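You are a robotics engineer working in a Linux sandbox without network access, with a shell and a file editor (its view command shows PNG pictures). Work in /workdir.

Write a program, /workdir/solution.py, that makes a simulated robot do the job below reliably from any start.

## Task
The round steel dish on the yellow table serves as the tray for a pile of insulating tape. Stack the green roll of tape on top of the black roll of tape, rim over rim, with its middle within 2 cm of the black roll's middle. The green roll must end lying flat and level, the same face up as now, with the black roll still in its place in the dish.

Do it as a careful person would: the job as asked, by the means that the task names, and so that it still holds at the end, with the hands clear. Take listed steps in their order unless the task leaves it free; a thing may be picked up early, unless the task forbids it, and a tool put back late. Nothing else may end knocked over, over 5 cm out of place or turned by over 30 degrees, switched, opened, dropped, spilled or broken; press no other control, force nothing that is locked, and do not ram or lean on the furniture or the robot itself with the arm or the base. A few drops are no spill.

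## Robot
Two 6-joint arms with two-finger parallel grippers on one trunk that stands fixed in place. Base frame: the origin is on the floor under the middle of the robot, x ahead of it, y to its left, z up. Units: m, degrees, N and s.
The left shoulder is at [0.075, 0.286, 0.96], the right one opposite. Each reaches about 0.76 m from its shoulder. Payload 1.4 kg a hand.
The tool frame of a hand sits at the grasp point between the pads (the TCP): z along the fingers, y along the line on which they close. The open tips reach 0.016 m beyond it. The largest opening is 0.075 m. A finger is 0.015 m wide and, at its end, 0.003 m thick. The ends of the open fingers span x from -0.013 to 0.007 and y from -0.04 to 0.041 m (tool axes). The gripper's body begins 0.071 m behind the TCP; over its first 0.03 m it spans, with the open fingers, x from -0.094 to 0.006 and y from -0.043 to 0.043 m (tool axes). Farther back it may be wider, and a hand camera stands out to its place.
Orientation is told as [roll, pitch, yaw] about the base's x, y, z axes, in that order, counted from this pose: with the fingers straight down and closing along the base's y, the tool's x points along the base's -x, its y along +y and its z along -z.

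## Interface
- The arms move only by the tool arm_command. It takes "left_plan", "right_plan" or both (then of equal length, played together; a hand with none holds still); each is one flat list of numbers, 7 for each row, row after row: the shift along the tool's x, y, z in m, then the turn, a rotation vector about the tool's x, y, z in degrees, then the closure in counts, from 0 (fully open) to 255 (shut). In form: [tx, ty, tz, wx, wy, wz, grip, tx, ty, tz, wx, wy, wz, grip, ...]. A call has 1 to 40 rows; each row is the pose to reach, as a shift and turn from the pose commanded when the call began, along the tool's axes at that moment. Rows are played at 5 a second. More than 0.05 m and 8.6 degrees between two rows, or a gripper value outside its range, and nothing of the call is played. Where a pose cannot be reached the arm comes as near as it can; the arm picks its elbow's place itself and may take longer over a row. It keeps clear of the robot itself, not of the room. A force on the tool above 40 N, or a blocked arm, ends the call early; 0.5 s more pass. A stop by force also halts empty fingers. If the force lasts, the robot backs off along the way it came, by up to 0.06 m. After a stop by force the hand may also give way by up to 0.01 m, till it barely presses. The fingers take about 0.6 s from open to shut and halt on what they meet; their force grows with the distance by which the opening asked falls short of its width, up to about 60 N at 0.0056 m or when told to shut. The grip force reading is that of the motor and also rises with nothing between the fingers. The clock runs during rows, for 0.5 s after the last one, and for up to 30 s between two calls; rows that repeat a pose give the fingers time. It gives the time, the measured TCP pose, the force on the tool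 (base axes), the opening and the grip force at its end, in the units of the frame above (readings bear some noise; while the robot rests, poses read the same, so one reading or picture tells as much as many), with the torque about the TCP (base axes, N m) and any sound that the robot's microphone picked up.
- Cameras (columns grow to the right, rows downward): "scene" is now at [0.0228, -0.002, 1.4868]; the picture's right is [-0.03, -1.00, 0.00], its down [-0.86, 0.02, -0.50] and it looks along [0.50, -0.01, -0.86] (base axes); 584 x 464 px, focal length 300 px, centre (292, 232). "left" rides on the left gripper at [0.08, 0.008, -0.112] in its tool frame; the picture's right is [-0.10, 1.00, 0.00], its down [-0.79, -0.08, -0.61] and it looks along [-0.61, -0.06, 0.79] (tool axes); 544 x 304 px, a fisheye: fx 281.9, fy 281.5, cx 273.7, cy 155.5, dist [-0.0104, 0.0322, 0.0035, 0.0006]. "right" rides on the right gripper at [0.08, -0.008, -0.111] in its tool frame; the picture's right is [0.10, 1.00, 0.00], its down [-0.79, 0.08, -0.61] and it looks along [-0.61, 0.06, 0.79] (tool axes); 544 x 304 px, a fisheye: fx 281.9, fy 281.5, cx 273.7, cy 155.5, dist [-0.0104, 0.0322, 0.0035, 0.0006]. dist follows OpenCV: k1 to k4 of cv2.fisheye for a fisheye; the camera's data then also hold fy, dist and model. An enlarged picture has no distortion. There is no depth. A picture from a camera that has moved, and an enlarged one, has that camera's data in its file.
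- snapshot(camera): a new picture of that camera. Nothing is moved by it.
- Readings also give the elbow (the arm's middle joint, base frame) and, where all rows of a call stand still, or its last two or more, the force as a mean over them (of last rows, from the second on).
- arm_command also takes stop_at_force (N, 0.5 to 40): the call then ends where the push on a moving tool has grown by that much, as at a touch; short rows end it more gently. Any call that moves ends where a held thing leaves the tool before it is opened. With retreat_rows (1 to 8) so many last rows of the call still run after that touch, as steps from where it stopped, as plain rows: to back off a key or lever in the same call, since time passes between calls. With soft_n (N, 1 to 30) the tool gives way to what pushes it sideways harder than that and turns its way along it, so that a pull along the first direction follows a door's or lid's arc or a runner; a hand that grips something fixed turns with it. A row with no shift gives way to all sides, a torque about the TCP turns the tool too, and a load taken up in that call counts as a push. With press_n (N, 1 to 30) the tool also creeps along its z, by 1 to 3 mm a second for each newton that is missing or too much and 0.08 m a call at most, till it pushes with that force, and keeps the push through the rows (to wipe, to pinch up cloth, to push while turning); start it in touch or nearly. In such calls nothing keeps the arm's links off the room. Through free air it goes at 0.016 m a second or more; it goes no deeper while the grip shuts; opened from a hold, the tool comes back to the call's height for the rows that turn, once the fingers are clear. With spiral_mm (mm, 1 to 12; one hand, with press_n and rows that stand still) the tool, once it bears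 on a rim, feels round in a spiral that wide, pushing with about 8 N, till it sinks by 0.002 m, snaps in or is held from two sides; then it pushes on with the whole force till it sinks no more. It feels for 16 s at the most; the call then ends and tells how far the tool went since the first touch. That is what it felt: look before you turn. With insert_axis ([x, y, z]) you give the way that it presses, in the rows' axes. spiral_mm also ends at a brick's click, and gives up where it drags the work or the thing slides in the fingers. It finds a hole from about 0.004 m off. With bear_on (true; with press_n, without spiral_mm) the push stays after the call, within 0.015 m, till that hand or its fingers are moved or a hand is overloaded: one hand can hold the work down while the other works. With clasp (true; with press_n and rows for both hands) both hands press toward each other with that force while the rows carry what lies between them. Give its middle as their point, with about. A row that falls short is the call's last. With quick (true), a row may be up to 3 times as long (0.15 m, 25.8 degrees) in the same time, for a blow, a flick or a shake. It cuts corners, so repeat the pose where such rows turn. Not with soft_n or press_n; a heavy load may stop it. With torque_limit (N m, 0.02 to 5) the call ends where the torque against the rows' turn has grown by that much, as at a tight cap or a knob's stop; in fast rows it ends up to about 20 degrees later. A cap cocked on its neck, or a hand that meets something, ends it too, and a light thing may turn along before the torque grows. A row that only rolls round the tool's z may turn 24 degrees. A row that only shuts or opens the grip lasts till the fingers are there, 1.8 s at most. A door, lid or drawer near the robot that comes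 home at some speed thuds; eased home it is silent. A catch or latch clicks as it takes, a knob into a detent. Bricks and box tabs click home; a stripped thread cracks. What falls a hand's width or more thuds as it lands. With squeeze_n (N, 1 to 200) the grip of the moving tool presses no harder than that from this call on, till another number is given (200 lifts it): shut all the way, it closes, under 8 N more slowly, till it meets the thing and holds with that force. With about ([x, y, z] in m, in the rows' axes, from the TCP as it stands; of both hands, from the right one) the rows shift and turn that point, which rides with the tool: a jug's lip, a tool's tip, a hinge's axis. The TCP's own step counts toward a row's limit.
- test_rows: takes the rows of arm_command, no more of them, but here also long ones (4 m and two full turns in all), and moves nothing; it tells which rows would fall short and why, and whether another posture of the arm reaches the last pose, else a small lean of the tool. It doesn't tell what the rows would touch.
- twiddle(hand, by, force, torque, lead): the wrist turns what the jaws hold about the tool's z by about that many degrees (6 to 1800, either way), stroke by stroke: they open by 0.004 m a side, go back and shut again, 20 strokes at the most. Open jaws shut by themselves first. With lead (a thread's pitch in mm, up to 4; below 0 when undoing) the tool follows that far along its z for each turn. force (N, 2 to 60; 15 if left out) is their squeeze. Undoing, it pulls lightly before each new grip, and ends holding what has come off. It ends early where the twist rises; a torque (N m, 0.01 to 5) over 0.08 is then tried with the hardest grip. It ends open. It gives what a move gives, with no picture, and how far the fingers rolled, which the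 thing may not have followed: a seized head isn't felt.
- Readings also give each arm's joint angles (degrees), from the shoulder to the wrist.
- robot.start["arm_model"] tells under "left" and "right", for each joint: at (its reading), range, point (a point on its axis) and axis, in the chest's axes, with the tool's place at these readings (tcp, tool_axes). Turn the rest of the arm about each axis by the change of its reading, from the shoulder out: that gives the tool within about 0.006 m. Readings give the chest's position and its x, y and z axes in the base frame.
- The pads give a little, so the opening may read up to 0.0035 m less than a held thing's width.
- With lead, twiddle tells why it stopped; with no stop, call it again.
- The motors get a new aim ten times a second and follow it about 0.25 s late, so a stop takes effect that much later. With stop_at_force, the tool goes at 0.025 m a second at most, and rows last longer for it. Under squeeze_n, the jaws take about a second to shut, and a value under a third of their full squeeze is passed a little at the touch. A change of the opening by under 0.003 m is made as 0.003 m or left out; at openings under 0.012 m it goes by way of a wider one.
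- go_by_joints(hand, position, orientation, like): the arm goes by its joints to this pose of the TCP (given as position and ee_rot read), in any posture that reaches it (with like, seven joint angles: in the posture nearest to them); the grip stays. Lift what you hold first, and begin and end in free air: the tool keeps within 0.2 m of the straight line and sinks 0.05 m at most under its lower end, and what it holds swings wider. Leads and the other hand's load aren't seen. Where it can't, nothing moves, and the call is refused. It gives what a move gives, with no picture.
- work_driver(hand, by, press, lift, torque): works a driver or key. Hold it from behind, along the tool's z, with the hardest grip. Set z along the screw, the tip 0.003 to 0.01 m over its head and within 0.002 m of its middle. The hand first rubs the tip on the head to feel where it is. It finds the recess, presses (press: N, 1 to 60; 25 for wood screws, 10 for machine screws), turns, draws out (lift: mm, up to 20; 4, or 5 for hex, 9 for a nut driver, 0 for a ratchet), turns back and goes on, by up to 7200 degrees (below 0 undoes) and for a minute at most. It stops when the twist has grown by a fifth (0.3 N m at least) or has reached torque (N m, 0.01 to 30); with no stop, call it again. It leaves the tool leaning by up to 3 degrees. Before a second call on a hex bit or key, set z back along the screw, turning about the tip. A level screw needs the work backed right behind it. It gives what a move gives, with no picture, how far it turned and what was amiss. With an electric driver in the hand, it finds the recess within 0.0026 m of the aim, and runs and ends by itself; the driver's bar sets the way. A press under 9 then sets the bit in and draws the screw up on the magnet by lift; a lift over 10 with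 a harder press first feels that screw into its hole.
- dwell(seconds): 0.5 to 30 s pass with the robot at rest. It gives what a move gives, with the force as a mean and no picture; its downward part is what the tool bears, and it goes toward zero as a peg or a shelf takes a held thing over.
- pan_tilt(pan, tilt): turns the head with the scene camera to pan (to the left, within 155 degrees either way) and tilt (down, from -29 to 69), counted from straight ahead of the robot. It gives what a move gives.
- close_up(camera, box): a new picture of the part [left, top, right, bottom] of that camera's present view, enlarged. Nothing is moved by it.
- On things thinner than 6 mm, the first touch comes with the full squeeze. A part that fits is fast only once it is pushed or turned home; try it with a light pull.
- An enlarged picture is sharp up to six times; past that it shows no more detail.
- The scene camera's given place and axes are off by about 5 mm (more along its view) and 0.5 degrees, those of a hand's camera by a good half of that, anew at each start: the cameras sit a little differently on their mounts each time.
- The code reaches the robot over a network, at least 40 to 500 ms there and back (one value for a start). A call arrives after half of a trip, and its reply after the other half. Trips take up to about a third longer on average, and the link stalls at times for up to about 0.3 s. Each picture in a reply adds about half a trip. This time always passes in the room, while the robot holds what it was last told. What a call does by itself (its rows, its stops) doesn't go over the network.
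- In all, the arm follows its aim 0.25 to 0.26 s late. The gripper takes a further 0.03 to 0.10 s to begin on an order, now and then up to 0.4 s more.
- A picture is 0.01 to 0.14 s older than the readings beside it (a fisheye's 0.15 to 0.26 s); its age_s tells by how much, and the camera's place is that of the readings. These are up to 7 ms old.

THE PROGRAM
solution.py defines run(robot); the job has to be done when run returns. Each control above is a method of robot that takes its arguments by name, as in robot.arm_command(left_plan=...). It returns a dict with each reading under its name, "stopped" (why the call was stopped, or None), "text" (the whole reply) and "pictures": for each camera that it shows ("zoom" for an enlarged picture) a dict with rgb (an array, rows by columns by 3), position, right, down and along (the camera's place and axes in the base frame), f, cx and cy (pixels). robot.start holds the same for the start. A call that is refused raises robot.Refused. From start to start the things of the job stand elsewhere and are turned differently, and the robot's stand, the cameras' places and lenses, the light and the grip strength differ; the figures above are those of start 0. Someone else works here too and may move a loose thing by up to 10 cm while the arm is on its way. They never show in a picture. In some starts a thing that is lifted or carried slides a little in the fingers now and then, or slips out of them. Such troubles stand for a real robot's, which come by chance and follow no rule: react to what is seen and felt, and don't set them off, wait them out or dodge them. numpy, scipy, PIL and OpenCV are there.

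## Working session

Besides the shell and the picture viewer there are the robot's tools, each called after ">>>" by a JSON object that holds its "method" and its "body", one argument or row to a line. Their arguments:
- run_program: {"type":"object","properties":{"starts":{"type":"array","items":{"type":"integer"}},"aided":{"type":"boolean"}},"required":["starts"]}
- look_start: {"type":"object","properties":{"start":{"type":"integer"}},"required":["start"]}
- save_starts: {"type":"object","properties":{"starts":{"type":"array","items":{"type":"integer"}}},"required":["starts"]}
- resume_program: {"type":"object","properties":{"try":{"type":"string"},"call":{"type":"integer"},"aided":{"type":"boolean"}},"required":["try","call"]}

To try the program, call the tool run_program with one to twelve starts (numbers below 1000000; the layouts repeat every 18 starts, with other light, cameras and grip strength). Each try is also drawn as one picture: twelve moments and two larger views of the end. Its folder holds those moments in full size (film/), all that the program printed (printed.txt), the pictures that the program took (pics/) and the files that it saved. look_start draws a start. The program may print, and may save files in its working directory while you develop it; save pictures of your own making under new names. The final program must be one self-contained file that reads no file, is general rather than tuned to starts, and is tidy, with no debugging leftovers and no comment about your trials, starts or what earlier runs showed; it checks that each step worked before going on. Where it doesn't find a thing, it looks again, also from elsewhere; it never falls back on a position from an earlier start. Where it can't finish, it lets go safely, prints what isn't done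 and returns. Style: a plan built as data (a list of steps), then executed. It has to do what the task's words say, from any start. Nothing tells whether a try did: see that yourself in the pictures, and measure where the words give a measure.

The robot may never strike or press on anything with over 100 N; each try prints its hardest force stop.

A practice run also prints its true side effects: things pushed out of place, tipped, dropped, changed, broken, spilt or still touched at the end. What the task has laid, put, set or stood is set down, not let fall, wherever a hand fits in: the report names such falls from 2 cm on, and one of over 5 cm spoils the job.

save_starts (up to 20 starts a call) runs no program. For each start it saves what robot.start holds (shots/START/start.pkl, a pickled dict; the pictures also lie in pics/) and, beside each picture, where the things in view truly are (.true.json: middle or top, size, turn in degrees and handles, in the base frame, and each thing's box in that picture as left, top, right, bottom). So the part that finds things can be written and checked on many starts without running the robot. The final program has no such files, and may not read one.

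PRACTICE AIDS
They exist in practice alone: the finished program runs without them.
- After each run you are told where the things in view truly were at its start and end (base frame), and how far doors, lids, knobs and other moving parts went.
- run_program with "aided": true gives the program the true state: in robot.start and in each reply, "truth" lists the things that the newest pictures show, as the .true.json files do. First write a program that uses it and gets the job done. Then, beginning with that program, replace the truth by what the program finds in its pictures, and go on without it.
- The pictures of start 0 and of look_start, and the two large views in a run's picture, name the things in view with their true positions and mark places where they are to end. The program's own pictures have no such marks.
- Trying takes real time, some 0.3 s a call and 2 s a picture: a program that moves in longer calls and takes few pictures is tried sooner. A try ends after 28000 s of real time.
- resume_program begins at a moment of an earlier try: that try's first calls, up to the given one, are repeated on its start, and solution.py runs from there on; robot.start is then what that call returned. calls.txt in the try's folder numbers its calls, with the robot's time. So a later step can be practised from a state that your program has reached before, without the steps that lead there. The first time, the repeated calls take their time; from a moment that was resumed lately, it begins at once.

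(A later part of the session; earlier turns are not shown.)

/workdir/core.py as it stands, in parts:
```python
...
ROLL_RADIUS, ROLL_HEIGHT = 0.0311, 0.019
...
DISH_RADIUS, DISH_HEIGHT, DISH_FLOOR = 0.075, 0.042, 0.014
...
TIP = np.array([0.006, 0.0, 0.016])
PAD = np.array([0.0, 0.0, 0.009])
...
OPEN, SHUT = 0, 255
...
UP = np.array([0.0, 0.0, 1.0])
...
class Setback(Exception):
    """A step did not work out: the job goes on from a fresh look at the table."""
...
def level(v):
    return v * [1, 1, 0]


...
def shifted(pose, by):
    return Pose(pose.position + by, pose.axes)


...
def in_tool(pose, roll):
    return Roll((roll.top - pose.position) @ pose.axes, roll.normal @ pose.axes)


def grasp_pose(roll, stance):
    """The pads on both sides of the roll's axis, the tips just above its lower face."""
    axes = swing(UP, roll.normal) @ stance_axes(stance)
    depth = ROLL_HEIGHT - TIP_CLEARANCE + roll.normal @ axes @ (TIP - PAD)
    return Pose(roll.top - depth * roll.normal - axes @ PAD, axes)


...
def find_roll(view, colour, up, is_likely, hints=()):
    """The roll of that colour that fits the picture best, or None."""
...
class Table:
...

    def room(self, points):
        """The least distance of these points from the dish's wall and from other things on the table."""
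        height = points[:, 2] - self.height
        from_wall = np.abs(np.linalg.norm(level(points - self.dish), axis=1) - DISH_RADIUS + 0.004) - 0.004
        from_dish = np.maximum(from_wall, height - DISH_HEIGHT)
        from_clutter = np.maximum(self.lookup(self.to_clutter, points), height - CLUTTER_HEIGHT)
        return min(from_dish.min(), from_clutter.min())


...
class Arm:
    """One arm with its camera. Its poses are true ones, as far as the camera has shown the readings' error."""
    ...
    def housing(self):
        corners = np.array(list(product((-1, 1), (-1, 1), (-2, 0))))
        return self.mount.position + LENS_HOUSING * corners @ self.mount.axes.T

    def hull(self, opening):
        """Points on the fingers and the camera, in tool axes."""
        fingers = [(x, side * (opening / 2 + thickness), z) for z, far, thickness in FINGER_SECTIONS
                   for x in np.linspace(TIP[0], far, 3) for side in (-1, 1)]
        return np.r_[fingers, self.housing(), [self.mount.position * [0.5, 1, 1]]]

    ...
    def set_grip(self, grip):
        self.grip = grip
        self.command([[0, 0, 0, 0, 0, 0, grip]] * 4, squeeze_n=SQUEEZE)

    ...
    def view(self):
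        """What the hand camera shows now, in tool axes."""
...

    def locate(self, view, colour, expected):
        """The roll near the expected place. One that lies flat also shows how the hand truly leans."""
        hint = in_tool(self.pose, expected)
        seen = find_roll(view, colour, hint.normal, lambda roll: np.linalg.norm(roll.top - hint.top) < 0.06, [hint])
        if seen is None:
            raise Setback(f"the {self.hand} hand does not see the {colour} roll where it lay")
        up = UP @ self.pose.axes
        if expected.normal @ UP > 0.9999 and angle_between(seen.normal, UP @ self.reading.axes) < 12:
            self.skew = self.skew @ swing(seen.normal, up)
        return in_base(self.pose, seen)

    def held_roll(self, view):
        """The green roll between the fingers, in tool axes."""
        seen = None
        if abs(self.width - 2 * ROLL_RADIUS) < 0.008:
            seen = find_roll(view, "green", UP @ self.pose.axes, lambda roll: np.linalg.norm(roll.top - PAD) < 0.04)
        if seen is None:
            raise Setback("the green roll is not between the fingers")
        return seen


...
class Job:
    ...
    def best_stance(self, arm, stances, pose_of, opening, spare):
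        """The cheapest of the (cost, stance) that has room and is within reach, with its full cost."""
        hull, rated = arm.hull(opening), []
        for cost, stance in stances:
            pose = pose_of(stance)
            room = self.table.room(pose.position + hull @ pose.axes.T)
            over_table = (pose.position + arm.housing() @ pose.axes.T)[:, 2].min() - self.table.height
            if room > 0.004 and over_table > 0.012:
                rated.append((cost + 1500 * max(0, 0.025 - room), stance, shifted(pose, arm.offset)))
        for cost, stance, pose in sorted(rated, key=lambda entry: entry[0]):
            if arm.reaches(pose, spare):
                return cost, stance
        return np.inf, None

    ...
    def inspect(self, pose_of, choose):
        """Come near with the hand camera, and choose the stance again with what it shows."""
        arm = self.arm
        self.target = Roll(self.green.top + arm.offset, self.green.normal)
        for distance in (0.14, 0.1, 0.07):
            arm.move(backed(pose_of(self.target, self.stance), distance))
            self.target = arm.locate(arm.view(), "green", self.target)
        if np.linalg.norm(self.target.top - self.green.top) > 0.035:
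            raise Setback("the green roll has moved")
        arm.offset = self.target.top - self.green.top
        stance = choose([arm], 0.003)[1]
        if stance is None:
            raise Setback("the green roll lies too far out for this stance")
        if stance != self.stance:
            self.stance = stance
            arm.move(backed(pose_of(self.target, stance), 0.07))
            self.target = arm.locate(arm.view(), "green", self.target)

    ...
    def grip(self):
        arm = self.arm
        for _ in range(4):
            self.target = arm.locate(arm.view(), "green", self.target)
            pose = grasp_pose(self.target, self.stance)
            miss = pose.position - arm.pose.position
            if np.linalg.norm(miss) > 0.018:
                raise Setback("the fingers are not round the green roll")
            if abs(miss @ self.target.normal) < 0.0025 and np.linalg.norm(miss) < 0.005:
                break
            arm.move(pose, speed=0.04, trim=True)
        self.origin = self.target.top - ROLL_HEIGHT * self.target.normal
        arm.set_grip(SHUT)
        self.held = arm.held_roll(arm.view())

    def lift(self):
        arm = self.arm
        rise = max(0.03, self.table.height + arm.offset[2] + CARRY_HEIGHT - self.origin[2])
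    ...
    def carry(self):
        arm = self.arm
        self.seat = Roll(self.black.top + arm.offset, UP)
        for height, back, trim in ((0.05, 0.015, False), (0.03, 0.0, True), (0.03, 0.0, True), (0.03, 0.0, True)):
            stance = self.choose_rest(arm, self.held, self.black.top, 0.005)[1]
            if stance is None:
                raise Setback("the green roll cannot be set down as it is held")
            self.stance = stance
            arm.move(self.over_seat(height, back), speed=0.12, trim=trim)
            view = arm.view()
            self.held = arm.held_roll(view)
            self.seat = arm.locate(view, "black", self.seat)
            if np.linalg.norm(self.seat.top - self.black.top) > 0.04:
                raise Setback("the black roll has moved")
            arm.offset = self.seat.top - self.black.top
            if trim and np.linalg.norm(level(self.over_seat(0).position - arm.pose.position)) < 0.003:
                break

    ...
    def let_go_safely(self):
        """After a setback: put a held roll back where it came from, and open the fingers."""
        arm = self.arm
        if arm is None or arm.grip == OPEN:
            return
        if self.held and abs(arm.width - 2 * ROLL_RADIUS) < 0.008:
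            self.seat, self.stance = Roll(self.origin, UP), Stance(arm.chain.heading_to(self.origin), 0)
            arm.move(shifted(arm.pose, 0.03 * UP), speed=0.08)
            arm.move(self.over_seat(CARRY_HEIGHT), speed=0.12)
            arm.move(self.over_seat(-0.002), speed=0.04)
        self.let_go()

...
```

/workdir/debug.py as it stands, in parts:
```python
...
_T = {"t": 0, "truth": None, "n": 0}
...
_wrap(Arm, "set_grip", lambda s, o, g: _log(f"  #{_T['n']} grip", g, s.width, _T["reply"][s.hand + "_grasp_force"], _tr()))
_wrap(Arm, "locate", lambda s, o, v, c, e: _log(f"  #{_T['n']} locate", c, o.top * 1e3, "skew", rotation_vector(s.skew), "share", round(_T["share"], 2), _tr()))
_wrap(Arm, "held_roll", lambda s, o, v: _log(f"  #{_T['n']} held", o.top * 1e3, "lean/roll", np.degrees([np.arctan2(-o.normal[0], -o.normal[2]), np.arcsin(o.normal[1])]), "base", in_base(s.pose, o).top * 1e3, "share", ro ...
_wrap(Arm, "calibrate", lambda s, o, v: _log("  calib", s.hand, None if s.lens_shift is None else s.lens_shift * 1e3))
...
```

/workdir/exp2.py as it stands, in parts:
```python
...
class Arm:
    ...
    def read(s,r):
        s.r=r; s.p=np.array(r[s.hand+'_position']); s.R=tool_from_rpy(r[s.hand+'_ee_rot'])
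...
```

```bash
cd /workdir && cat montage.py && P=runs/005_start4/pics && python3 montage.py m.png 3 540 $P/011_zoom.png $P/013_zoom.png $P/015_zoom.png $P/018_zoom.png $P/020_zoom.png $P/023_zoom.png; head -30 runs/005_start4/calls.txt | cut -c1-150
```

```text
import sys,cv2,numpy as np
def montage(files,out,cols=3,w=560):
    ims=[]
    for f in files:
        im=cv2.imread(f) if isinstance(f,str) else f
        s=w/im.shape[1]
        im=cv2.resize(im,(w,int(im.shape[0]*s)),interpolation=cv2.INTER_AREA if s<1 else cv2.INTER_CUBIC)
        if isinstance(f,str): cv2.putText(im,f.split('/')[-1][:-4]+' '+f.split('/')[-3][-12:],(4,14),0,0.45,(0,0,255),1)
        ims.append(im)
    rows=[]
    for i in range(0,len(ims),cols):
        r=ims[i:i+cols]; h=max(x.shape[0] for x in r)
        r=[np.pad(x,((0,h-x.shape[0]),(0,0),(0,0))) for x in r]
        while len(r)<cols: r.append(np.zeros_like(r[0]))
        rows.append(np.hstack(r))
    cv2.imwrite(out,np.vstack(rows))
if __name__=='__main__':
    montage(sys.argv[4:],sys.argv[1],int(sys.argv[2]),int(sys.argv[3]))
1 1.9 s arm_command
2 4.9 s arm_command
3 6.5 s pan_tilt
4 6.8 s snapshot
5 7.4 s close_up
6 8.0 s close_up
7 8.6 s close_up
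8 13.1 s arm_command
9 13.4 s close_up
10 15.4 s arm_command
11 15.7 s close_up
12 17.6 s arm_command
13 17.9 s close_up
14 20.3 s arm_command
15 20.6 s close_up
16 23.5 s arm_command
17 23.9 s close_up
18 26.4 s arm_command
19 26.8 s close_up
20 29.1 s arm_command
21 31.9 s arm_command
22 33.8 s arm_command
23 37.4 s arm_command
24 38.8 s pan_tilt
25 39.1 s snapshot
26 39.6 s close_up
27 40.2 s close_up
28 40.9 s close_up
29 45.2 s arm_command
30 45.5 s close_up
```

View /workdir/m.png

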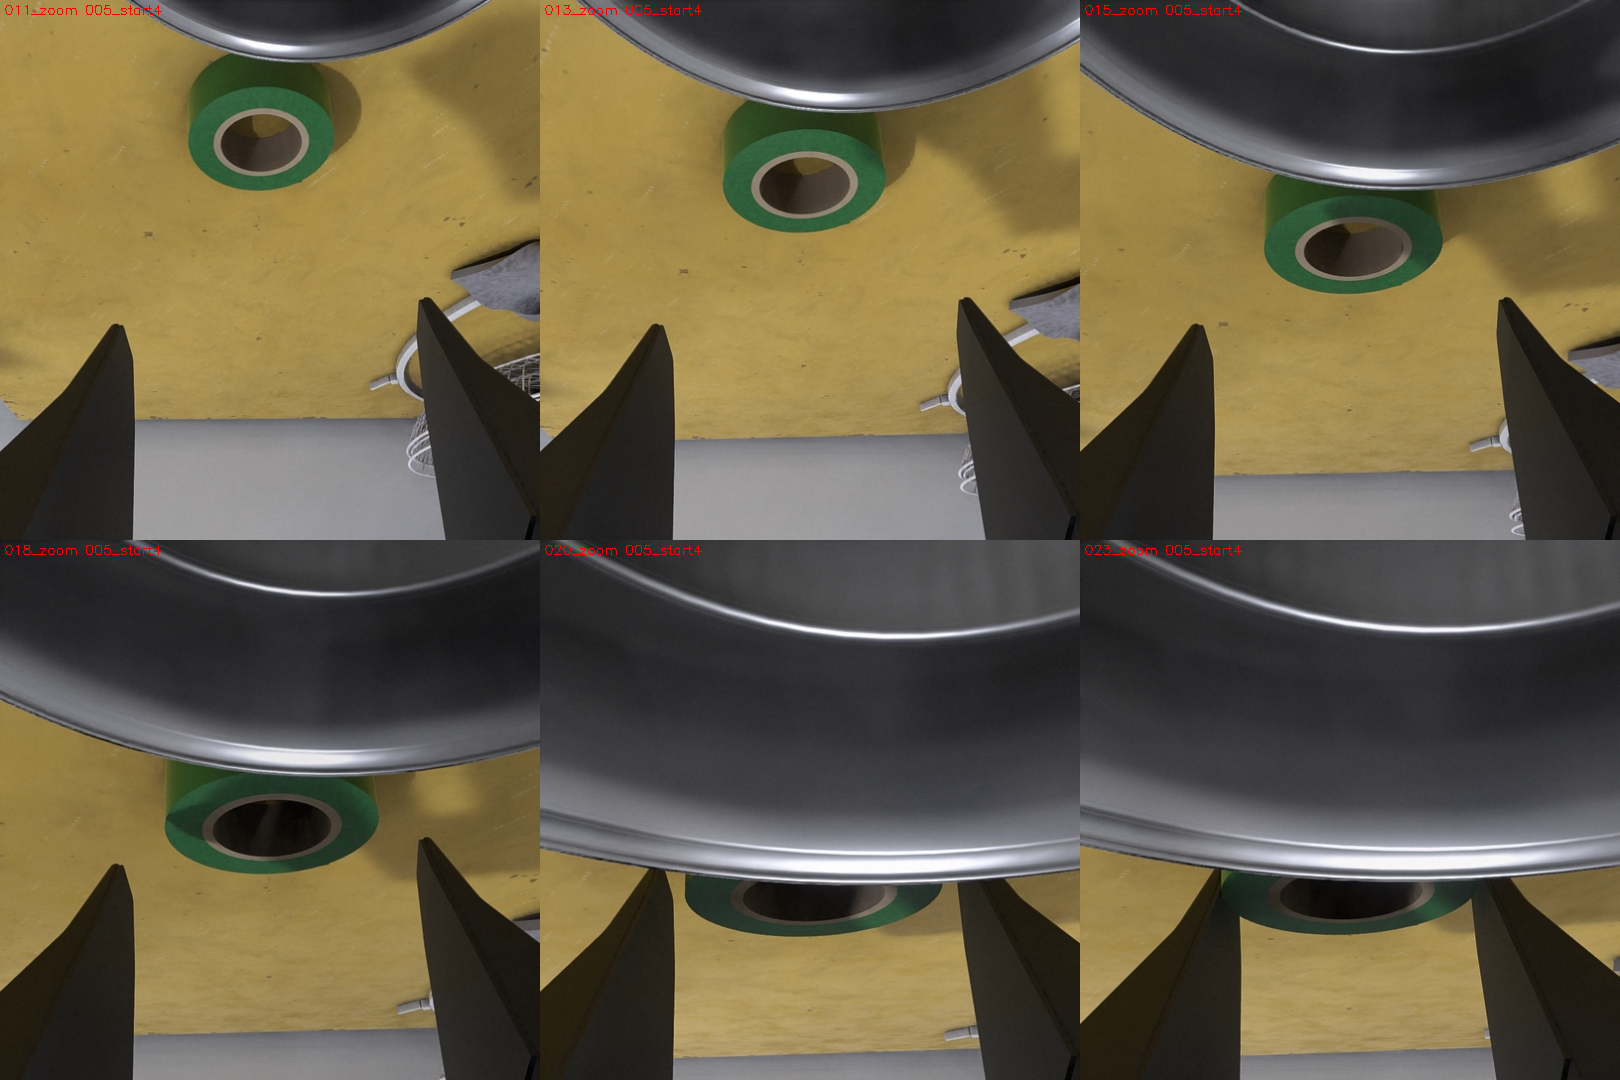

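```bash
cd /workdir && python3 - <<'E'
s=open('core.py').read()
def rep(a,b):
    global s
    assert s.count(a)==1,(s.count(a),a)
    s=s.replace(a,b)
rep('''    def room(self, points):
''','''    def headroom(self, points):
        """The least height of these points above the table or above what lies in the dish."""
        in_dish = np.linalg.norm(level(points - self.dish), axis=1) < DISH_RADIUS
        return (points[:, 2] - np.where(in_dish, self.dish[2], self.height)).min()

    def room(self, points):
''')
rep('''            over_table = (pose.position + arm.housing() @ pose.axes.T)[:, 2].min() - self.table.height
            if room > 0.004 and over_table > 0.012:
                rated.append((cost + 1500 * max(0, 0.025 - room), stance, shifted(pose, arm.offset)))
''','''            if room > 0.004 and self.table.headroom(pose.position + housing @ pose.axes.T) > 0.012:
                hidden = self.table.room(pose.position + sight @ pose.axes.T) < 0.003
                rated.append((cost + 1500 * max(0, 0.025 - room) + 8 * hidden, stance, shifted(pose, arm.offset)))
''')
rep('''        hull, rated = arm.hull(opening), []
''','''        hull, housing, rated = arm.hull(opening), arm.housing(), []
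        sight = np.linspace(arm.mount.position, TIP, 25)[:-5]
''')
rep('''    def locate(self, view, colour, expected):
        """The roll near the expected place. One that lies flat also shows how the hand truly leans."""
''','''    def locate(self, view, colour, expected, may_hide=False):
        """The roll near the expected place. One that lies flat also shows how the hand truly leans."""
''')
rep('''        if seen is None:
            raise Setback(f"the {self.hand} hand does not see''','''        if seen is None and may_hide:
            return expected
        if seen is None:
            raise Setback(f"the {self.hand} hand does not see''')
rep('''    def held_roll(self, view):
        """The green roll between the fingers, in tool axes."""
        seen = None
        if abs(self.width - 2 * ROLL_RADIUS) < 0.008:
            seen = find_roll(view, "green", UP @ self.pose.axes, lambda roll: np.linalg.norm(roll.top - PAD) < 0.04)
''','''    def holds(self):
        return self.grip == SHUT and abs(self.width - 2 * ROLL_RADIUS) < 0.008

    def held_roll(self, view, before):
        """The green roll between the fingers, in tool axes."""
        seen = None
        if self.holds():
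            seen = find_roll(view, "green", before.normal, lambda roll: np.linalg.norm(roll.top - PAD) < 0.04, [before])
''')
rep('''            self.target = arm.locate(arm.view(), "green", self.target)
            pose = grasp_pose(self.target, self.stance)
''','''            self.target = arm.locate(arm.view(), "green", self.target, may_hide=True)
            pose = grasp_pose(self.target, self.stance)
''')
rep('''        arm.set_grip(SHUT)
        self.held = arm.held_roll(arm.view())
''','''        arm.set_grip(SHUT)
        if not arm.holds():
            raise Setback("the fingers have shut on something else, or on nothing")
        self.held = in_tool(arm.pose, self.target)
''')
s=s.replace("arm.held_roll(arm.view())","arm.held_roll(arm.view(), self.held)").replace("arm.held_roll(view)","arm.held_roll(view, self.held)")
rep('''if self.held and abs(arm.width - 2 * ROLL_RADIUS) < 0.008:''','''if self.held and arm.holds():''')
open('core.py','w').write(s)
d=open('debug.py').read()
d=d.replace('lambda s, o, v, c, e: _log','lambda s, o, v, c, e, **k: _log').replace('"held_roll", lambda s, o, v:','"held_roll", lambda s, o, v, b:')
open('debug.py','w').write(d)
E
cat core.py debug.py > solution.py; cat t4.py; python3 t4.py
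```

```text
from core import *
import kin,time
class R: pass
for i in range(18):
    r=R(); r.start=kin.load(i); T=kin.truth(i); j=Job(r)
    j.green=Roll(T['green']+0.0095*UP,UP); j.black=Roll(T['black']+0.0095*UP,UP)
    v=View(r.start['pictures']['scene']); v.rgb[:]=[200,160,50]
    j.table=Table(v,j.green,j.black); t=time.time()
    try:
        p=j.plan(); a=j.arm
        rest=j.choose_rest(a,in_tool(grasp_pose(j.green,j.stance),j.green),j.black.top,0.01) if len(p)>5 else None
        print(i,len(p),a.hand,j.stance.lean,j.stance.spin,round(j.stance.heading-a.chain.heading_to(j.green.top)),rest and (round(rest[0],1),rest[1].lean,round(rest[1].heading-a.chain.heading_to(j.black.top))),round(time.time()-t,1))
    except Setback as e: print(i,e)
0 10 right 34 0 0 (np.float64(7.9), 0, 0) 0.5
1 10 right 34 0 0 (np.float64(7.9), 0, 0) 0.1
2 10 right 34 0 0 (np.float64(7.9), 0, 0) 0.1
3 4 right 38 -90 0 None 3.0
4 10 left 30 0 0 (np.float64(7.7), 0, 0) 0.6
5 10 left 46 0 24 (np.float64(8.5), 0, 0) 2.1
6 10 right 34 0 0 (np.float64(7.9), 0, 0) 0.2
7 10 left 44 0 0 (np.float64(8.4), 0, 0) 3.8
8 10 left 34 0 0 (np.float64(7.9), 0, 0) 0.3
9 10 right 34 0 0 (np.float64(7.9), 0, 0) 0.6
10 10 left 48 0 0 (np.float64(8.6), 0, 0) 3.9
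11 10 left 40 0 0 (np.float64(8.2), 0, 0) 2.9
12 10 right 34 0 0 (np.float64(7.9), 0, 0) 0.6
13 10 right 34 0 0 (np.float64(7.9), 0, 0) 0.6
14 10 right 46 0 0 (np.float64(8.5), 0, 0) 1.8
15 10 right 46 0 0 (np.float64(8.5), 0, 0) 1.9
16 10 right 34 0 0 (np.float64(7.9), 0, 0) 0.3
17 4 right 42 90 0 None 2.4
```

>>> {"method": "run_program", "body": {
  "starts": [4,3,17,5,10,13],
  "aided": true
}}

```text
start 4: the program ran to its end; ended at 60 s after 44 calls; force stops 0; side effects: none; picture: runs/006_start4/film.png
truly, at the start (base frame, m): insulating tape middle [0.6, 0.104, 0.769], turned 90.0 degrees; insulating tape middle [0.497, 0.196, 0.783], turned -45.0 degrees; masking tape middle [0.317, 0.299, 0.772], turned -45.0 degrees; steel parts dish middle [0.497, 0.196, 0.781], turned -45.0 degrees; left table drawer middle [0.336, 0.357, 0.658], slid to 0.0 (shut 0.0, open 0.34); socket switch middle [0.298, 0.613, 0.794], turned to -12.0 degrees (shut -12.0, open 12.0); spinner knob middle [0.607, 0.496, 0.777], turned -45.0 degrees; parts tub middle [0.593, 0.536, 0.78], turned 173.0 degrees; guard nut middle [0.612, 0.559, 0.77], turned -37.0 degrees
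truly, at the end (base frame, m): insulating tape middle [0.5, 0.196, 0.802], turned 95.0 degrees; insulating tape middle [0.497, 0.196, 0.783], turned -45.0 degrees; masking tape middle [0.317, 0.299, 0.772], turned -45.0 degrees; socket switch middle [0.298, 0.613, 0.794], turned to -12.0 degrees (shut -12.0, open 12.0); left table drawer middle [0.336, 0.357, 0.658], slid to 0.0 (shut 0.0, open 0.34); steel parts dish middle [0.497, 0.196, 0.781], turned -45.0 degrees; spinner knob middle [0.607, 0.496, 0.777], turned -45.0 degrees
truly, parts that move: left table drawer slides from 0 (shut) to 340 (open) mm: 0 at the start, 0 to 0 on the way, 0 at the end; socket switch turns from -12 (shut) to 12 (open) degrees: -12 at the start, -12 to -12 on the way, -12 at the end; right table drawer slides from 0 (shut) to 340 (open) mm: 0 at the start, 0 to 0 on the way, 0 at the end; motor shaft turns from 0 (shut) to 360 (open) degrees: 0 at the start, 0 to 0 on the way, 0 at the end; ring clasp turns from 0 (shut) to 70 (open) degrees: 50 at the start, 50 to 50 on the way, 50 at the end; tilt knob turns from -180 (shut) to 90 (open) degrees: -0 at the start, -0 to -0 on the way, -0 at the end
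The green roll lies on the black one.

start 3: the program ran to its end; ended at 106 s after 72 calls; force stops 0; side effects: none; picture: runs/006_start3/film.png
truly, at the start (base frame, m): insulating tape middle [0.752, -0.265, 0.769], turned 148.0 degrees; insulating tape middle [0.621, 0.001, 0.783], turned -45.0 degrees; masking tape middle [0.441, 0.104, 0.772], turned -45.0 degrees; steel parts dish middle [0.621, 0.001, 0.781], turned -45.0 degrees; left table drawer middle [0.3, 0.322, 0.658], slid to 0.0 (shut 0.0, open 0.34)
truly, at the end (base frame, m): insulating tape middle [0.622, 0.003, 0.802], turned 169.0 degrees; insulating tape middle [0.621, 0.001, 0.783], turned -45.0 degrees; socket switch middle [0.263, 0.577, 0.794], turned to -12.0 degrees (shut -12.0, open 12.0); left table drawer middle [0.3, 0.322, 0.658], slid to 0.0 (shut 0.0, open 0.34); masking tape middle [0.441, 0.104, 0.772], turned -45.0 degrees; spinner knob middle [0.572, 0.461, 0.777], turned -45.0 degrees; parts tub middle [0.558, 0.501, 0.78], turned 173.0 degrees; guard nut middle [0.577, 0.523, 0.77], turned -37.0 degrees
truly, parts that move: left table drawer slides from 0 (shut) to 340 (open) mm: 0 at the start, 0 to 0 on the way, 0 at the end; socket switch turns from -12 (shut) to 12 (open) degrees: -12 at the start, -12 to -12 on the way, -12 at the end; right table drawer slides from 0 (shut) to 340 (open) mm: 0 at the start, 0 to 0 on the way, 0 at the end; ring clasp turns from 0 (shut) to 70 (open) degrees: 50 at the start, 50 to 50 on the way, 50 at the end; motor shaft turns from 0 (shut) to 360 (open) degrees: 0 at the start, 0 to 0 on the way, 0 at the end
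The green roll lies on the black one.

start 17: the program ran to its end; ended at 163 s after 105 calls; force stops 0; side effects: none; picture: runs/006_start17/film.png
truly, at the start (base frame, m): insulating tape middle [0.711, -0.03, 0.769], turned 88.0 degrees; insulating tape middle [0.558, 0.063, 0.783], turned -45.0 degrees; masking tape middle [0.378, 0.166, 0.772], turned -45.0 degrees; steel parts dish middle [0.558, 0.063, 0.781], turned -45.0 degrees; left table drawer middle [0.406, 0.286, 0.658], slid to 0.0 (shut 0.0, open 0.34); socket switch middle [0.369, 0.542, 0.794], turned to -12.0 degrees (shut -12.0, open 12.0); spinner knob middle [0.677, 0.426, 0.777], turned -45.0 degrees
truly, at the end (base frame, m): insulating tape middle [0.559, 0.064, 0.802], turned 71.0 degrees; insulating tape middle [0.558, 0.063, 0.783], turned -45.0 degrees; masking tape middle [0.378, 0.166, 0.772], turned -45.0 degrees; socket switch middle [0.369, 0.542, 0.794], turned to -12.0 degrees (shut -12.0, open 12.0); left table drawer middle [0.406, 0.286, 0.658], slid to 0.0 (shut 0.0, open 0.34)
truly, parts that move: left table drawer slides from 0 (shut) to 340 (open) mm: 0 at the start, 0 to 0 on the way, 0 at the end; socket switch turns from -12 (shut) to 12 (open) degrees: -12 at the start, -12 to -12 on the way, -12 at the end; right table drawer slides from 0 (shut) to 340 (open) mm: 0 at the start, 0 to 0 on the way, 0 at the end; ring clasp turns from 0 (shut) to 70 (open) degrees: 50 at the start, 50 to 50 on the way, 50 at the end
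could not carry it over the black roll: the right hand does not see the black roll where it lay
The green roll lies on the black one.

start 5: the program ran to its end; ended at 88 s after 66 calls; force stops 0; side effects: none; picture: runs/006_start5/film.png
truly, at the start (base frame, m): insulating tape middle [0.677, 0.068, 0.769], turned 114.0 degrees; insulating tape middle [0.52, 0.173, 0.783], turned -45.0 degrees; masking tape middle [0.339, 0.276, 0.772], turned -45.0 degrees; steel parts dish middle [0.52, 0.173, 0.781], turned -45.0 degrees; left table drawer middle [0.406, 0.286, 0.658], slid to 0.0 (shut 0.0, open 0.34); socket switch middle [0.369, 0.542, 0.794], turned to -12.0 degrees (shut -12.0, open 12.0); spinner knob middle [0.678, 0.425, 0.777], turned -45.0 degrees
truly, at the end (base frame, m): insulating tape middle [0.521, 0.172, 0.802], turned 148.0 degrees; insulating tape middle [0.52, 0.173, 0.783], turned -45.0 degrees; masking tape middle [0.339, 0.276, 0.772], turned -45.0 degrees; socket switch middle [0.369, 0.542, 0.794], turned to -12.0 degrees (shut -12.0, open 12.0); left table drawer middle [0.406, 0.286, 0.658], slid to 0.0 (shut 0.0, open 0.34); steel parts dish middle [0.52, 0.173, 0.781], turned -45.0 degrees
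truly, parts that move: left table drawer slides from 0 (shut) to 340 (open) mm: 0 at the start, 0 to 0 on the way, 0 at the end; socket switch turns from -12 (shut) to 12 (open) degrees: -12 at the start, -12 to -12 on the way, -12 at the end; right table drawer slides from 0 (shut) to 340 (open) mm: 0 at the start, 0 to 0 on the way, 0 at the end; motor shaft turns from 0 (shut) to 360 (open) degrees: 0 at the start, 0 to 0 on the way, 0 at the end; tilt knob turns from -180 (shut) to 90 (open) degrees: -0 at the start, -0 to -0 on the way, -0 at the end; high speed button slides from 0 (shut) to 7 (open) mm: -0 at the start, -0 to -0 on the way, -0 at the end; medium speed button slides from 0 (shut) to 7 (open) mm: -0 at the start, -0 to -0 on the way, -0 at the end; low speed button slides from 0 (shut) to 7 (open) mm: -0 at the start, -0 to -0 on the way, -0 at the end
could not look closely at the green roll: the left hand does not see the green roll where it lay
The green roll lies on the black one.

start 10: the program ran to its end; ended at 108 s after 81 calls; force stops 0; side effects: none; picture: runs/006_start10/film.png
truly, at the start (base frame, m): insulating tape middle [0.584, -0.127, 0.769], turned -43.0 degrees; insulating tape middle [0.624, 0.069, 0.783], turned -45.0 degrees; masking tape middle [0.444, 0.171, 0.772], turned -45.0 degrees; steel parts dish middle [0.624, 0.069, 0.781], turned -45.0 degrees; left table drawer middle [0.336, 0.357, 0.658], slid to 0.0 (shut 0.0, open 0.34)
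truly, at the end (base frame, m): insulating tape middle [0.627, 0.072, 0.802], turned -29.0 degrees; insulating tape middle [0.624, 0.069, 0.783], turned -45.0 degrees; masking tape middle [0.444, 0.171, 0.772], turned -45.0 degrees; left table drawer middle [0.336, 0.357, 0.658], slid to 0.0 (shut 0.0, open 0.34); socket switch middle [0.298, 0.613, 0.794], turned to -12.0 degrees (shut -12.0, open 12.0); spinner knob middle [0.607, 0.496, 0.777], turned -45.0 degrees
truly, parts that move: left table drawer slides from 0 (shut) to 340 (open) mm: 0 at the start, 0 to 0 on the way, 0 at the end; socket switch turns from -12 (shut) to 12 (open) degrees: -12 at the start, -12 to -12 on the way, -12 at the end; right table drawer slides from 0 (shut) to 340 (open) mm: 0 at the start, 0 to 0 on the way, 0 at the end; ring clasp turns from 0 (shut) to 70 (open) degrees: 50 at the start, 50 to 50 on the way, 50 at the end; motor shaft turns from 0 (shut) to 360 (open) degrees: 0 at the start, 0 to 0 on the way, 0 at the end
could not carry it over the black roll: the right hand does not see the black roll where it lay
The green roll lies on the black one.

start 13: the program ran to its end; ended at 86 s after 75 calls; force stops 0; side effects: none; picture: runs/006_start13/film.png
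truly, at the start (base frame, m): insulating tape middle [0.624, -0.037, 0.769], turned 99.0 degrees; insulating tape middle [0.497, 0.144, 0.783], turned -45.0 degrees; masking tape middle [0.317, 0.246, 0.772], turned -45.0 degrees; steel parts dish middle [0.497, 0.144, 0.781], turned -45.0 degrees; left table drawer middle [0.336, 0.357, 0.658], slid to 0.0 (shut 0.0, open 0.34)
truly, at the end (base frame, m): insulating tape middle [0.497, 0.144, 0.802], turned 110.0 degrees; insulating tape middle [0.497, 0.144, 0.783], turned -45.0 degrees; masking tape middle [0.317, 0.246, 0.772], turned -45.0 degrees; left table drawer middle [0.336, 0.357, 0.658], slid to 0.0 (shut 0.0, open 0.34); socket switch middle [0.299, 0.613, 0.794], turned to -12.0 degrees (shut -12.0, open 12.0); steel parts dish middle [0.497, 0.144, 0.781], turned -45.0 degrees; spinner knob middle [0.607, 0.496, 0.777], turned -45.0 degrees
truly, parts that move: left table drawer slides from 0 (shut) to 340 (open) mm: 0 at the start, 0 to 0 on the way, 0 at the end; socket switch turns from -12 (shut) to 12 (open) degrees: -12 at the start, -12 to -12 on the way, -12 at the end; right table drawer slides from 0 (shut) to 340 (open) mm: 0 at the start, 0 to 0 on the way, 0 at the end; ring clasp turns from 0 (shut) to 70 (open) degrees: 50 at the start, 50 to 50 on the way, 50 at the end
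could not look closely at the green roll: the right hand does not see the green roll where it lay
could not lift it: the left arm stopped: stopped in row 6 (left hand): the held thing left the tool; the commanded pose is now the measured one
The green roll lies on the black one.
```

```bash
cd /workdir && for s in 10 17; do echo == $s; grep -B9 -A9 "^SETBACK" runs/006_start$s/log.txt | cut -c1-210; done; echo == 13; grep -B8 -A16 "^SETBACK could not lift" runs/006_start13/log.txt | cut -c1-210; for s in 3 17 5 10 13; do grep PLAN runs/006_start$s/log.txt | tr '\n' ';'; echo; done
```

```text
== 10
  #25 35.7 move r to [592.6  46.7 869.5] err [-0.5 -4.1  1.9] [ 0.1 -0.2 -0.6] F [-5.2, -4.2, -0.7] w 0.0609 elb 65.8
  #26 held [-3.2  0.1  4.7] lean/roll [45.9 -0. ] base [595.8  45.9 871.7] share 0.72 [0.598, 0.046, 0.862] tilt 5 | [0.624, 0.069, 0.783] tilt 0
  #26 locate black [623.3  68.7 793.6] skew [ 2.2 -0.2 -2.4] share 1.0 [0.598, 0.046, 0.862] tilt 5 | [0.624, 0.069, 0.783] tilt 0
  #27 38.1 move r to [618.7  65.5 843.5] err [1.8 2.3 0.4] [ 0.4 -0.1  0.1] F [-7.6, -5.4, 0.9] w 0.0609 elb 21.7
  #28 held [-3.4  0.1  4.9] lean/roll [45.8  0. ] base [624.6  71.4 843.8] share 0.6 [0.626, 0.072, 0.833] tilt 0 | [0.624, 0.069, 0.783] tilt 0
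  #28 locate black [622.7  68.3 793.8] skew [ 2.1 -0.3 -2.4] share 1.0 [0.626, 0.072, 0.833] tilt 0 | [0.624, 0.069, 0.783] tilt 0
  #29 39.7 move r to [617.8  65.  843.7] err [ -5.1  -2.5 -24.5] [-1.   2.   0.1] F [1.1, -0.1, -2.0] w 0.0609 elb 27.8
  #30 held [-3.2  0.   4.6] lean/roll [45.8  0.1] base [616.6  65.5 819. ] share 0.63 [0.617, 0.066, 0.807] tilt 3 | [0.624, 0.069, 0.783] tilt 0
   SETBACK locate the right hand does not see the black roll where it lay [0.617, 0.066, 0.807] tilt 3 | [0.624, 0.069, 0.783] tilt 0
SETBACK could not carry it over the black roll: the right hand does not see the black roll where it lay
STEP #30 let go safely [33.5  0.   0. ]
  #31 41.4 move r to [612.   62.4 850.1] err [ 0.4 -0.4 -1.6] [ 0.2 -0.2 -0. ] F [1.4, 0.9, -0.3] w 0.0609 elb 21.1
  #32 44.5 move r to [ 578.7 -129.   839.1] err [-2.4  0.3 -9. ] [-0.5  1.5  0. ] F [5.4, 2.4, -1.7] w 0.0609 elb 93.6
  #33 47.5 move r to [ 578.7 -129.   777.1] err [-0.3  0.1  4.4] [-0.1  0.2 -0. ] F [-0.6, 0.4, 1.9] w 0.0609 elb 96.7
  #34 grip 0 0.075 0.0 [0.584, -0.126, 0.769] tilt 0 | [0.624, 0.069, 0.783] tilt 0
  #35 51.6 move r to [ 544.5 -140.1  836.4] err [ 1.3  0.9 -4.5] [0. 0. 0.] F [3.0, 2.2, -2.9] w 0.075 elb 105.6
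STEP #35 clear the view [18.3  0.   0. ]
  #36 53.2 move r to [ 518.7 -148.1  909.9] err [-0.2 -0.4 -6.1] [-0.1  0.5 -0. ] F [2.6, 1.0, -1.2] w 0.075 elb 106.7
  #37 56.3 move r to [ 259.9 -330.1  999.3] err [-1.2 -0.2 -3.2] [-0.1  0.6  0. ] F [0.7, 0.8, -0.8] w 0.075 elb 115.5
== 17
  #51 82.9 move r to [538.9  55.5 864.6] err [ -1.7  -4.3 -15.5] [-0.8  1.5  0.3] F [1.5, 0.3, -2.1] w 0.0601 elb 58.9
  #52 held [-5.5  0.1  2.4] lean/roll [38.2 -0.1] base [541.2  54.7 851. ] share 0.85 [0.542, 0.049, 0.837] tilt 2 | [0.558, 0.063, 0.783] tilt 0
  #52 locate black [557.2  67.9 797.7] skew [0.4 0.7 0.1] share 0.67 [0.542, 0.049, 0.837] tilt 2 | [0.558, 0.063, 0.783] tilt 0
  #53 85.5 move r to [552.5  64.4 845.2] err [ 3.4  2.2 17. ] [-0.  -0.1  0.1] F [-10.3, -8.9, -1.4] w 0.0597 elb 47.3
  #54 held [-5.6  0.1  2.6] lean/roll [38.6  0.1] base [560.2  70.3 864.2] share 0.81 [0.562, 0.065, 0.851] tilt 1 | [0.558, 0.063, 0.783] tilt 0
  #54 locate black [556.2  68.6 796.8] skew [0.5 0.7 0. ] share 0.94 [0.562, 0.065, 0.851] tilt 1 | [0.558, 0.063, 0.783] tilt 0
  #55 87.7 move r to [551.4  65.  844.4] err [ -1.4  -2.2 -11.8] [-1.   1.   0.1] F [5.3, 3.4, -1.5] w 0.0597 elb 53.9
  #56 held [-5.6  0.1  2.6] lean/roll [38.6  0.1] base [553.6  66.5 834.5] share 0.81 [0.555, 0.061, 0.82] tilt 1 | [0.558, 0.063, 0.783] tilt 0
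   SETBACK locate the right hand does not see the black roll where it lay [0.555, 0.061, 0.82] tilt 1 | [0.558, 0.063, 0.783] tilt 0
SETBACK could not carry it over the black roll: the right hand does not see the black roll where it lay
STEP #56 let go safely [35.9  0.   0. ]
  #57 90.2 move r to [548.8  62.9 863.1] err [ -1.6  -2.3 -11.9] [-0.7  1.  -0. ] F [-1.5, -2.3, -2.1] w 0.0597 elb 50.0
  #58 93.0 move r to [636.8 -48.7 839.2] err [0.4 1.1 2.8] [ 0.1 -0.1  0.1] F [6.0, 2.4, 0.7] w 0.0593 elb 41.9
  #59 96.3 move r to [636.8 -48.7 777.2] err [1.6 1.7 8.6] [ 0.3 -0.8  0. ] F [1.0, 0.8, 1.8] w 0.0589 elb 49.4
  #60 grip 0 0.0749 0.0 [0.642, -0.047, 0.769] tilt 0 | [0.558, 0.063, 0.783] tilt 0
  #61 101.0 move r to [609.  -59.7 843.3] err [ 0.4 -0.2 -7.6] [-0.2  0.6  0.1] F [6.5, 2.7, -1.4] w 0.0749 elb 62.8
STEP #61 clear the view [23.6  0.   0. ]
  #62 102.8 move r to [586.6 -70.1 916.9] err [-0.2 -0.9 -8.1] [-0.2  0.5 -0.1] F [3.5, 2.2, -1.4] w 0.0749 elb 64.0
  #63 106.6 move r to [ 260.2 -329.9  999.1] err [0.9 2.4 0.9] [-0.2 -0.6 -0. ] F [1.2, -1.3, 1.2] w 0.0749 elb 116.0
== 13
  #27 30.5 move l to [520.1 -45.7 818. ] err [-0.1  0.7 -0.7] [0.1 0.4 0.2] F [-6.1, 4.2, 1.0] w 0.0751 elb 71.0
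  #28 locate green [539.4 -60.1 786.5] skew [ 0.  3. -0.] share 1.0 [0.54, -0.053, 0.769] tilt 0 | [0.497, 0.144, 0.783] tilt 0
  #29 32.9 move l to [535.4 -57.  789.1] err [ 3.7 -0.5  2.3] [-0.5 -0.3  0.2] F [-5.3, 3.4, 0.6] w 0.0751 elb 63.2
STEP #29 grip it [-37.8  34.    0. ]
  #30 locate green [539.4 -59.4 786.9] skew [ 0.  3. -0.] share 0.94 [0.54, -0.053, 0.769] tilt 0 | [0.497, 0.144, 0.783] tilt 0
  #31 grip 255 0.0592 28.6 [0.54, -0.052, 0.77] tilt 0 | [0.497, 0.144, 0.783] tilt 0
STEP #31 lift it [-37.8  34.    0. ]
   SETBACK move the left arm stopped: stopped in row 6 (left hand): the held thing left the tool; the commanded pose is now the measured one [0.529, -0.044, 0.769] tilt 0 | [0.497, 0.144, 0.783] tilt 0
SETBACK could not lift it: the left arm stopped: stopped in row 6 (left hand): the held thing left the tool; the commanded pose is now the measured one
STEP #32 let go safely [-37.8  34.    0. ]
  #33 grip 0 0.0747 0.1 [0.529, -0.044, 0.769] tilt 0 | [0.497, 0.144, 0.783] tilt 0
  #34 41.6 move l to [506.7 -33.6 894.4] err [ 1.6 -1.4 -5.4] [0.1 0.2 0. ] F [4.9, -3.4, -0.2] w 0.0747 elb 68.2
STEP #34 clear the view [-37.8  34.    0. ]
  #35 45.5 move l to [260.1 330.  999. ] err [-0.4 -0.9 -0.1] [0.2 0.1 0.2] F [2.2, 0.4, -2.0] w 0.0747 elb 117.6
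STEP #35 find the rolls [-37.8  34.    0. ]
  #40 survey green [519.7 -56.2 777.2] [ 0.  0. 57.] black [486.7 132.4 795.4] [0.529, -0.044, 0.769] tilt 0 | [0.497, 0.144, 0.783] tilt 0
PLAN 10 right [27.9 34.   0. ] swerve 0
STEP #40 look closely at the green roll [27.9 34.   0. ]
  #41 50.8 move r to [446.1 -95.2 895.9] err [-1.9 -2.1  1.6] [-0.3  0.4 -0.5] F [-3.2, -2.7, -0.3] w 0.0751 elb 106.2
  #42 locate green [530.4 -45.5 777.6] skew [ 2.9 -0.1 -1.9] share 1.0 [0.529, -0.044, 0.769] tilt 0 | [0.497, 0.144, 0.783] tilt 0
  #43 52.4 move r to [476.6 -74.  863.2] err [-2.7 -3.6  1.3] [-0.2  0.3 -0. ] F [-4.6, -2.5, 1.0] w 0.0751 elb 100.1
  #44 locate green [529.5 -44.7 778.1] skew [ 2.9 -0.1 -1.9] share 1.0 [0.529, -0.044, 0.769] tilt 0 | [0.497, 0.144, 0.783] tilt 0
  #45 53.9 move r to [490.5 -65.4 838.8] err [-2.2 -3.7  0.4] [-0.3  0.3 -0.1] F [-3.7, -1.7, 1.4] w 0.0751 elb 97.3
  #46 locate green [529.2 -44.3 778.5] skew [ 2.9 -0.1 -1.9] share 1.0 [0.529, -0.044, 0.769] tilt 0 | [0.497, 0.144, 0.783] tilt 0
STEP #46 put the fingers round it [27.9 34.   0. ]
PLAN 4 right [  3.4  38.  -90. ] swerve 0;PLAN 10 right [ 5.8 38.   0. ] swerve 0;
PLAN 4 right [22. 42. 90.] swerve 0;PLAN 10 right [46.5 38.   0. ] swerve 24;PLAN 10 right [34.9 38.   0. ] swerve 12;
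PLAN 10 left [ 3.5 46.   0. ] swerve 24;PLAN 10 left [-50.6  46.    0. ] swerve -36;
PLAN 10 right [18.7 48.   0. ] swerve 0;PLAN 10 right [18.8 48.   0. ] swerve 0;
PLAN 10 right [24.2 34.   0. ] swerve 0;PLAN 10 left [-37.8  34.    0. ] swerve 0;PLAN 10 right [27.9 34.   0. ] swerve 0;
```

```bash
cd /workdir && cat >> debug.py <<'E'
import json
_J = open("moves.jsonl", "w")
_cmd = Arm.command
def _command(self, rows, **o):
    try: _cmd(self, rows, **o)
    finally:
        print(json.dumps(dict(n=_T["n"], hand=self.hand, aim=[self.aim.position.tolist(), self.aim.axes.tolist()], read=[self.reading.position.tolist(), self.reading.axes.tolist()], q=_T["reply"][self.hand + "_joint angles"], rows=len(rows), stopped=_T["reply"]["stopped"])), file=_J, flush=True)
Arm.command = _command
E
cat core.py debug.py > solution.py; cat kin.py | head -30
```

```text
import numpy as np, pickle, json
from scipy.spatial.transform import Rotation as Rot
DOWN=np.diag([-1.,1,-1])
def rotm(axis,deg):
    return Rot.from_rotvec(np.asarray(axis,float)*np.radians(deg)).as_matrix()
def tool_from_rpy(rpy): return Rot.from_euler('xyz',rpy,degrees=True).as_matrix()@DOWN
def rpy_from_tool(R): return Rot.from_matrix(R@DOWN).as_euler('xyz',degrees=True)
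def lean_pose(az,lean): return rotm([0,0,1],az)@rotm([0,1,0],-lean)@DOWN
class Kin:
    def __init__(s,start,hand):
        m=start['arm_model'][hand]
        C=np.array(start['chest axes']).T; c=np.array(start['chest position'])
        idx=[i for i in range(7) if np.linalg.norm(m['axis'][i])>0.5]; s.idx=idx
        s.at=np.array(m['at'])[idx]; s.rng=np.array(m['range'])[idx]
        s.pt=np.array(m['point'])[idx]@C.T+c; s.ax=np.array(m['axis'])[idx]@C.T
        s.ax/=np.linalg.norm(s.ax,axis=1)[:,None]
        s.tcp=C@m['tcp']+c; s.R=Rot.from_matrix(C@np.array(m['tool_axes']).T).as_matrix()
    def fk(s,q):
        R=np.eye(3); t=np.zeros(3); P=[];A=[]
        for p,a,d in zip(s.pt,s.ax,q-s.at):
            P.append(R@p+t); A.append(R@a)
            Ri=rotm(a,d); t=t+R@(p-Ri@p); R=R@Ri
        return R@s.tcp+t,R@s.R,np.array(P),np.array(A)
    def ik(s,p,R,q0=None,margin=2,it=60):
        q=(s.at if q0 is None else q0).copy()
        for _ in range(it):
            p1,R1,P,A=s.fk(q)
            e=np.r_[p-p1,0.2*Rot.from_matrix(R@R1.T).as_rotvec()]
            if np.linalg.norm(e)<2e-4: break
            J=np.vstack([np.cross(A,p1-P).T,0.2*A.T])
```

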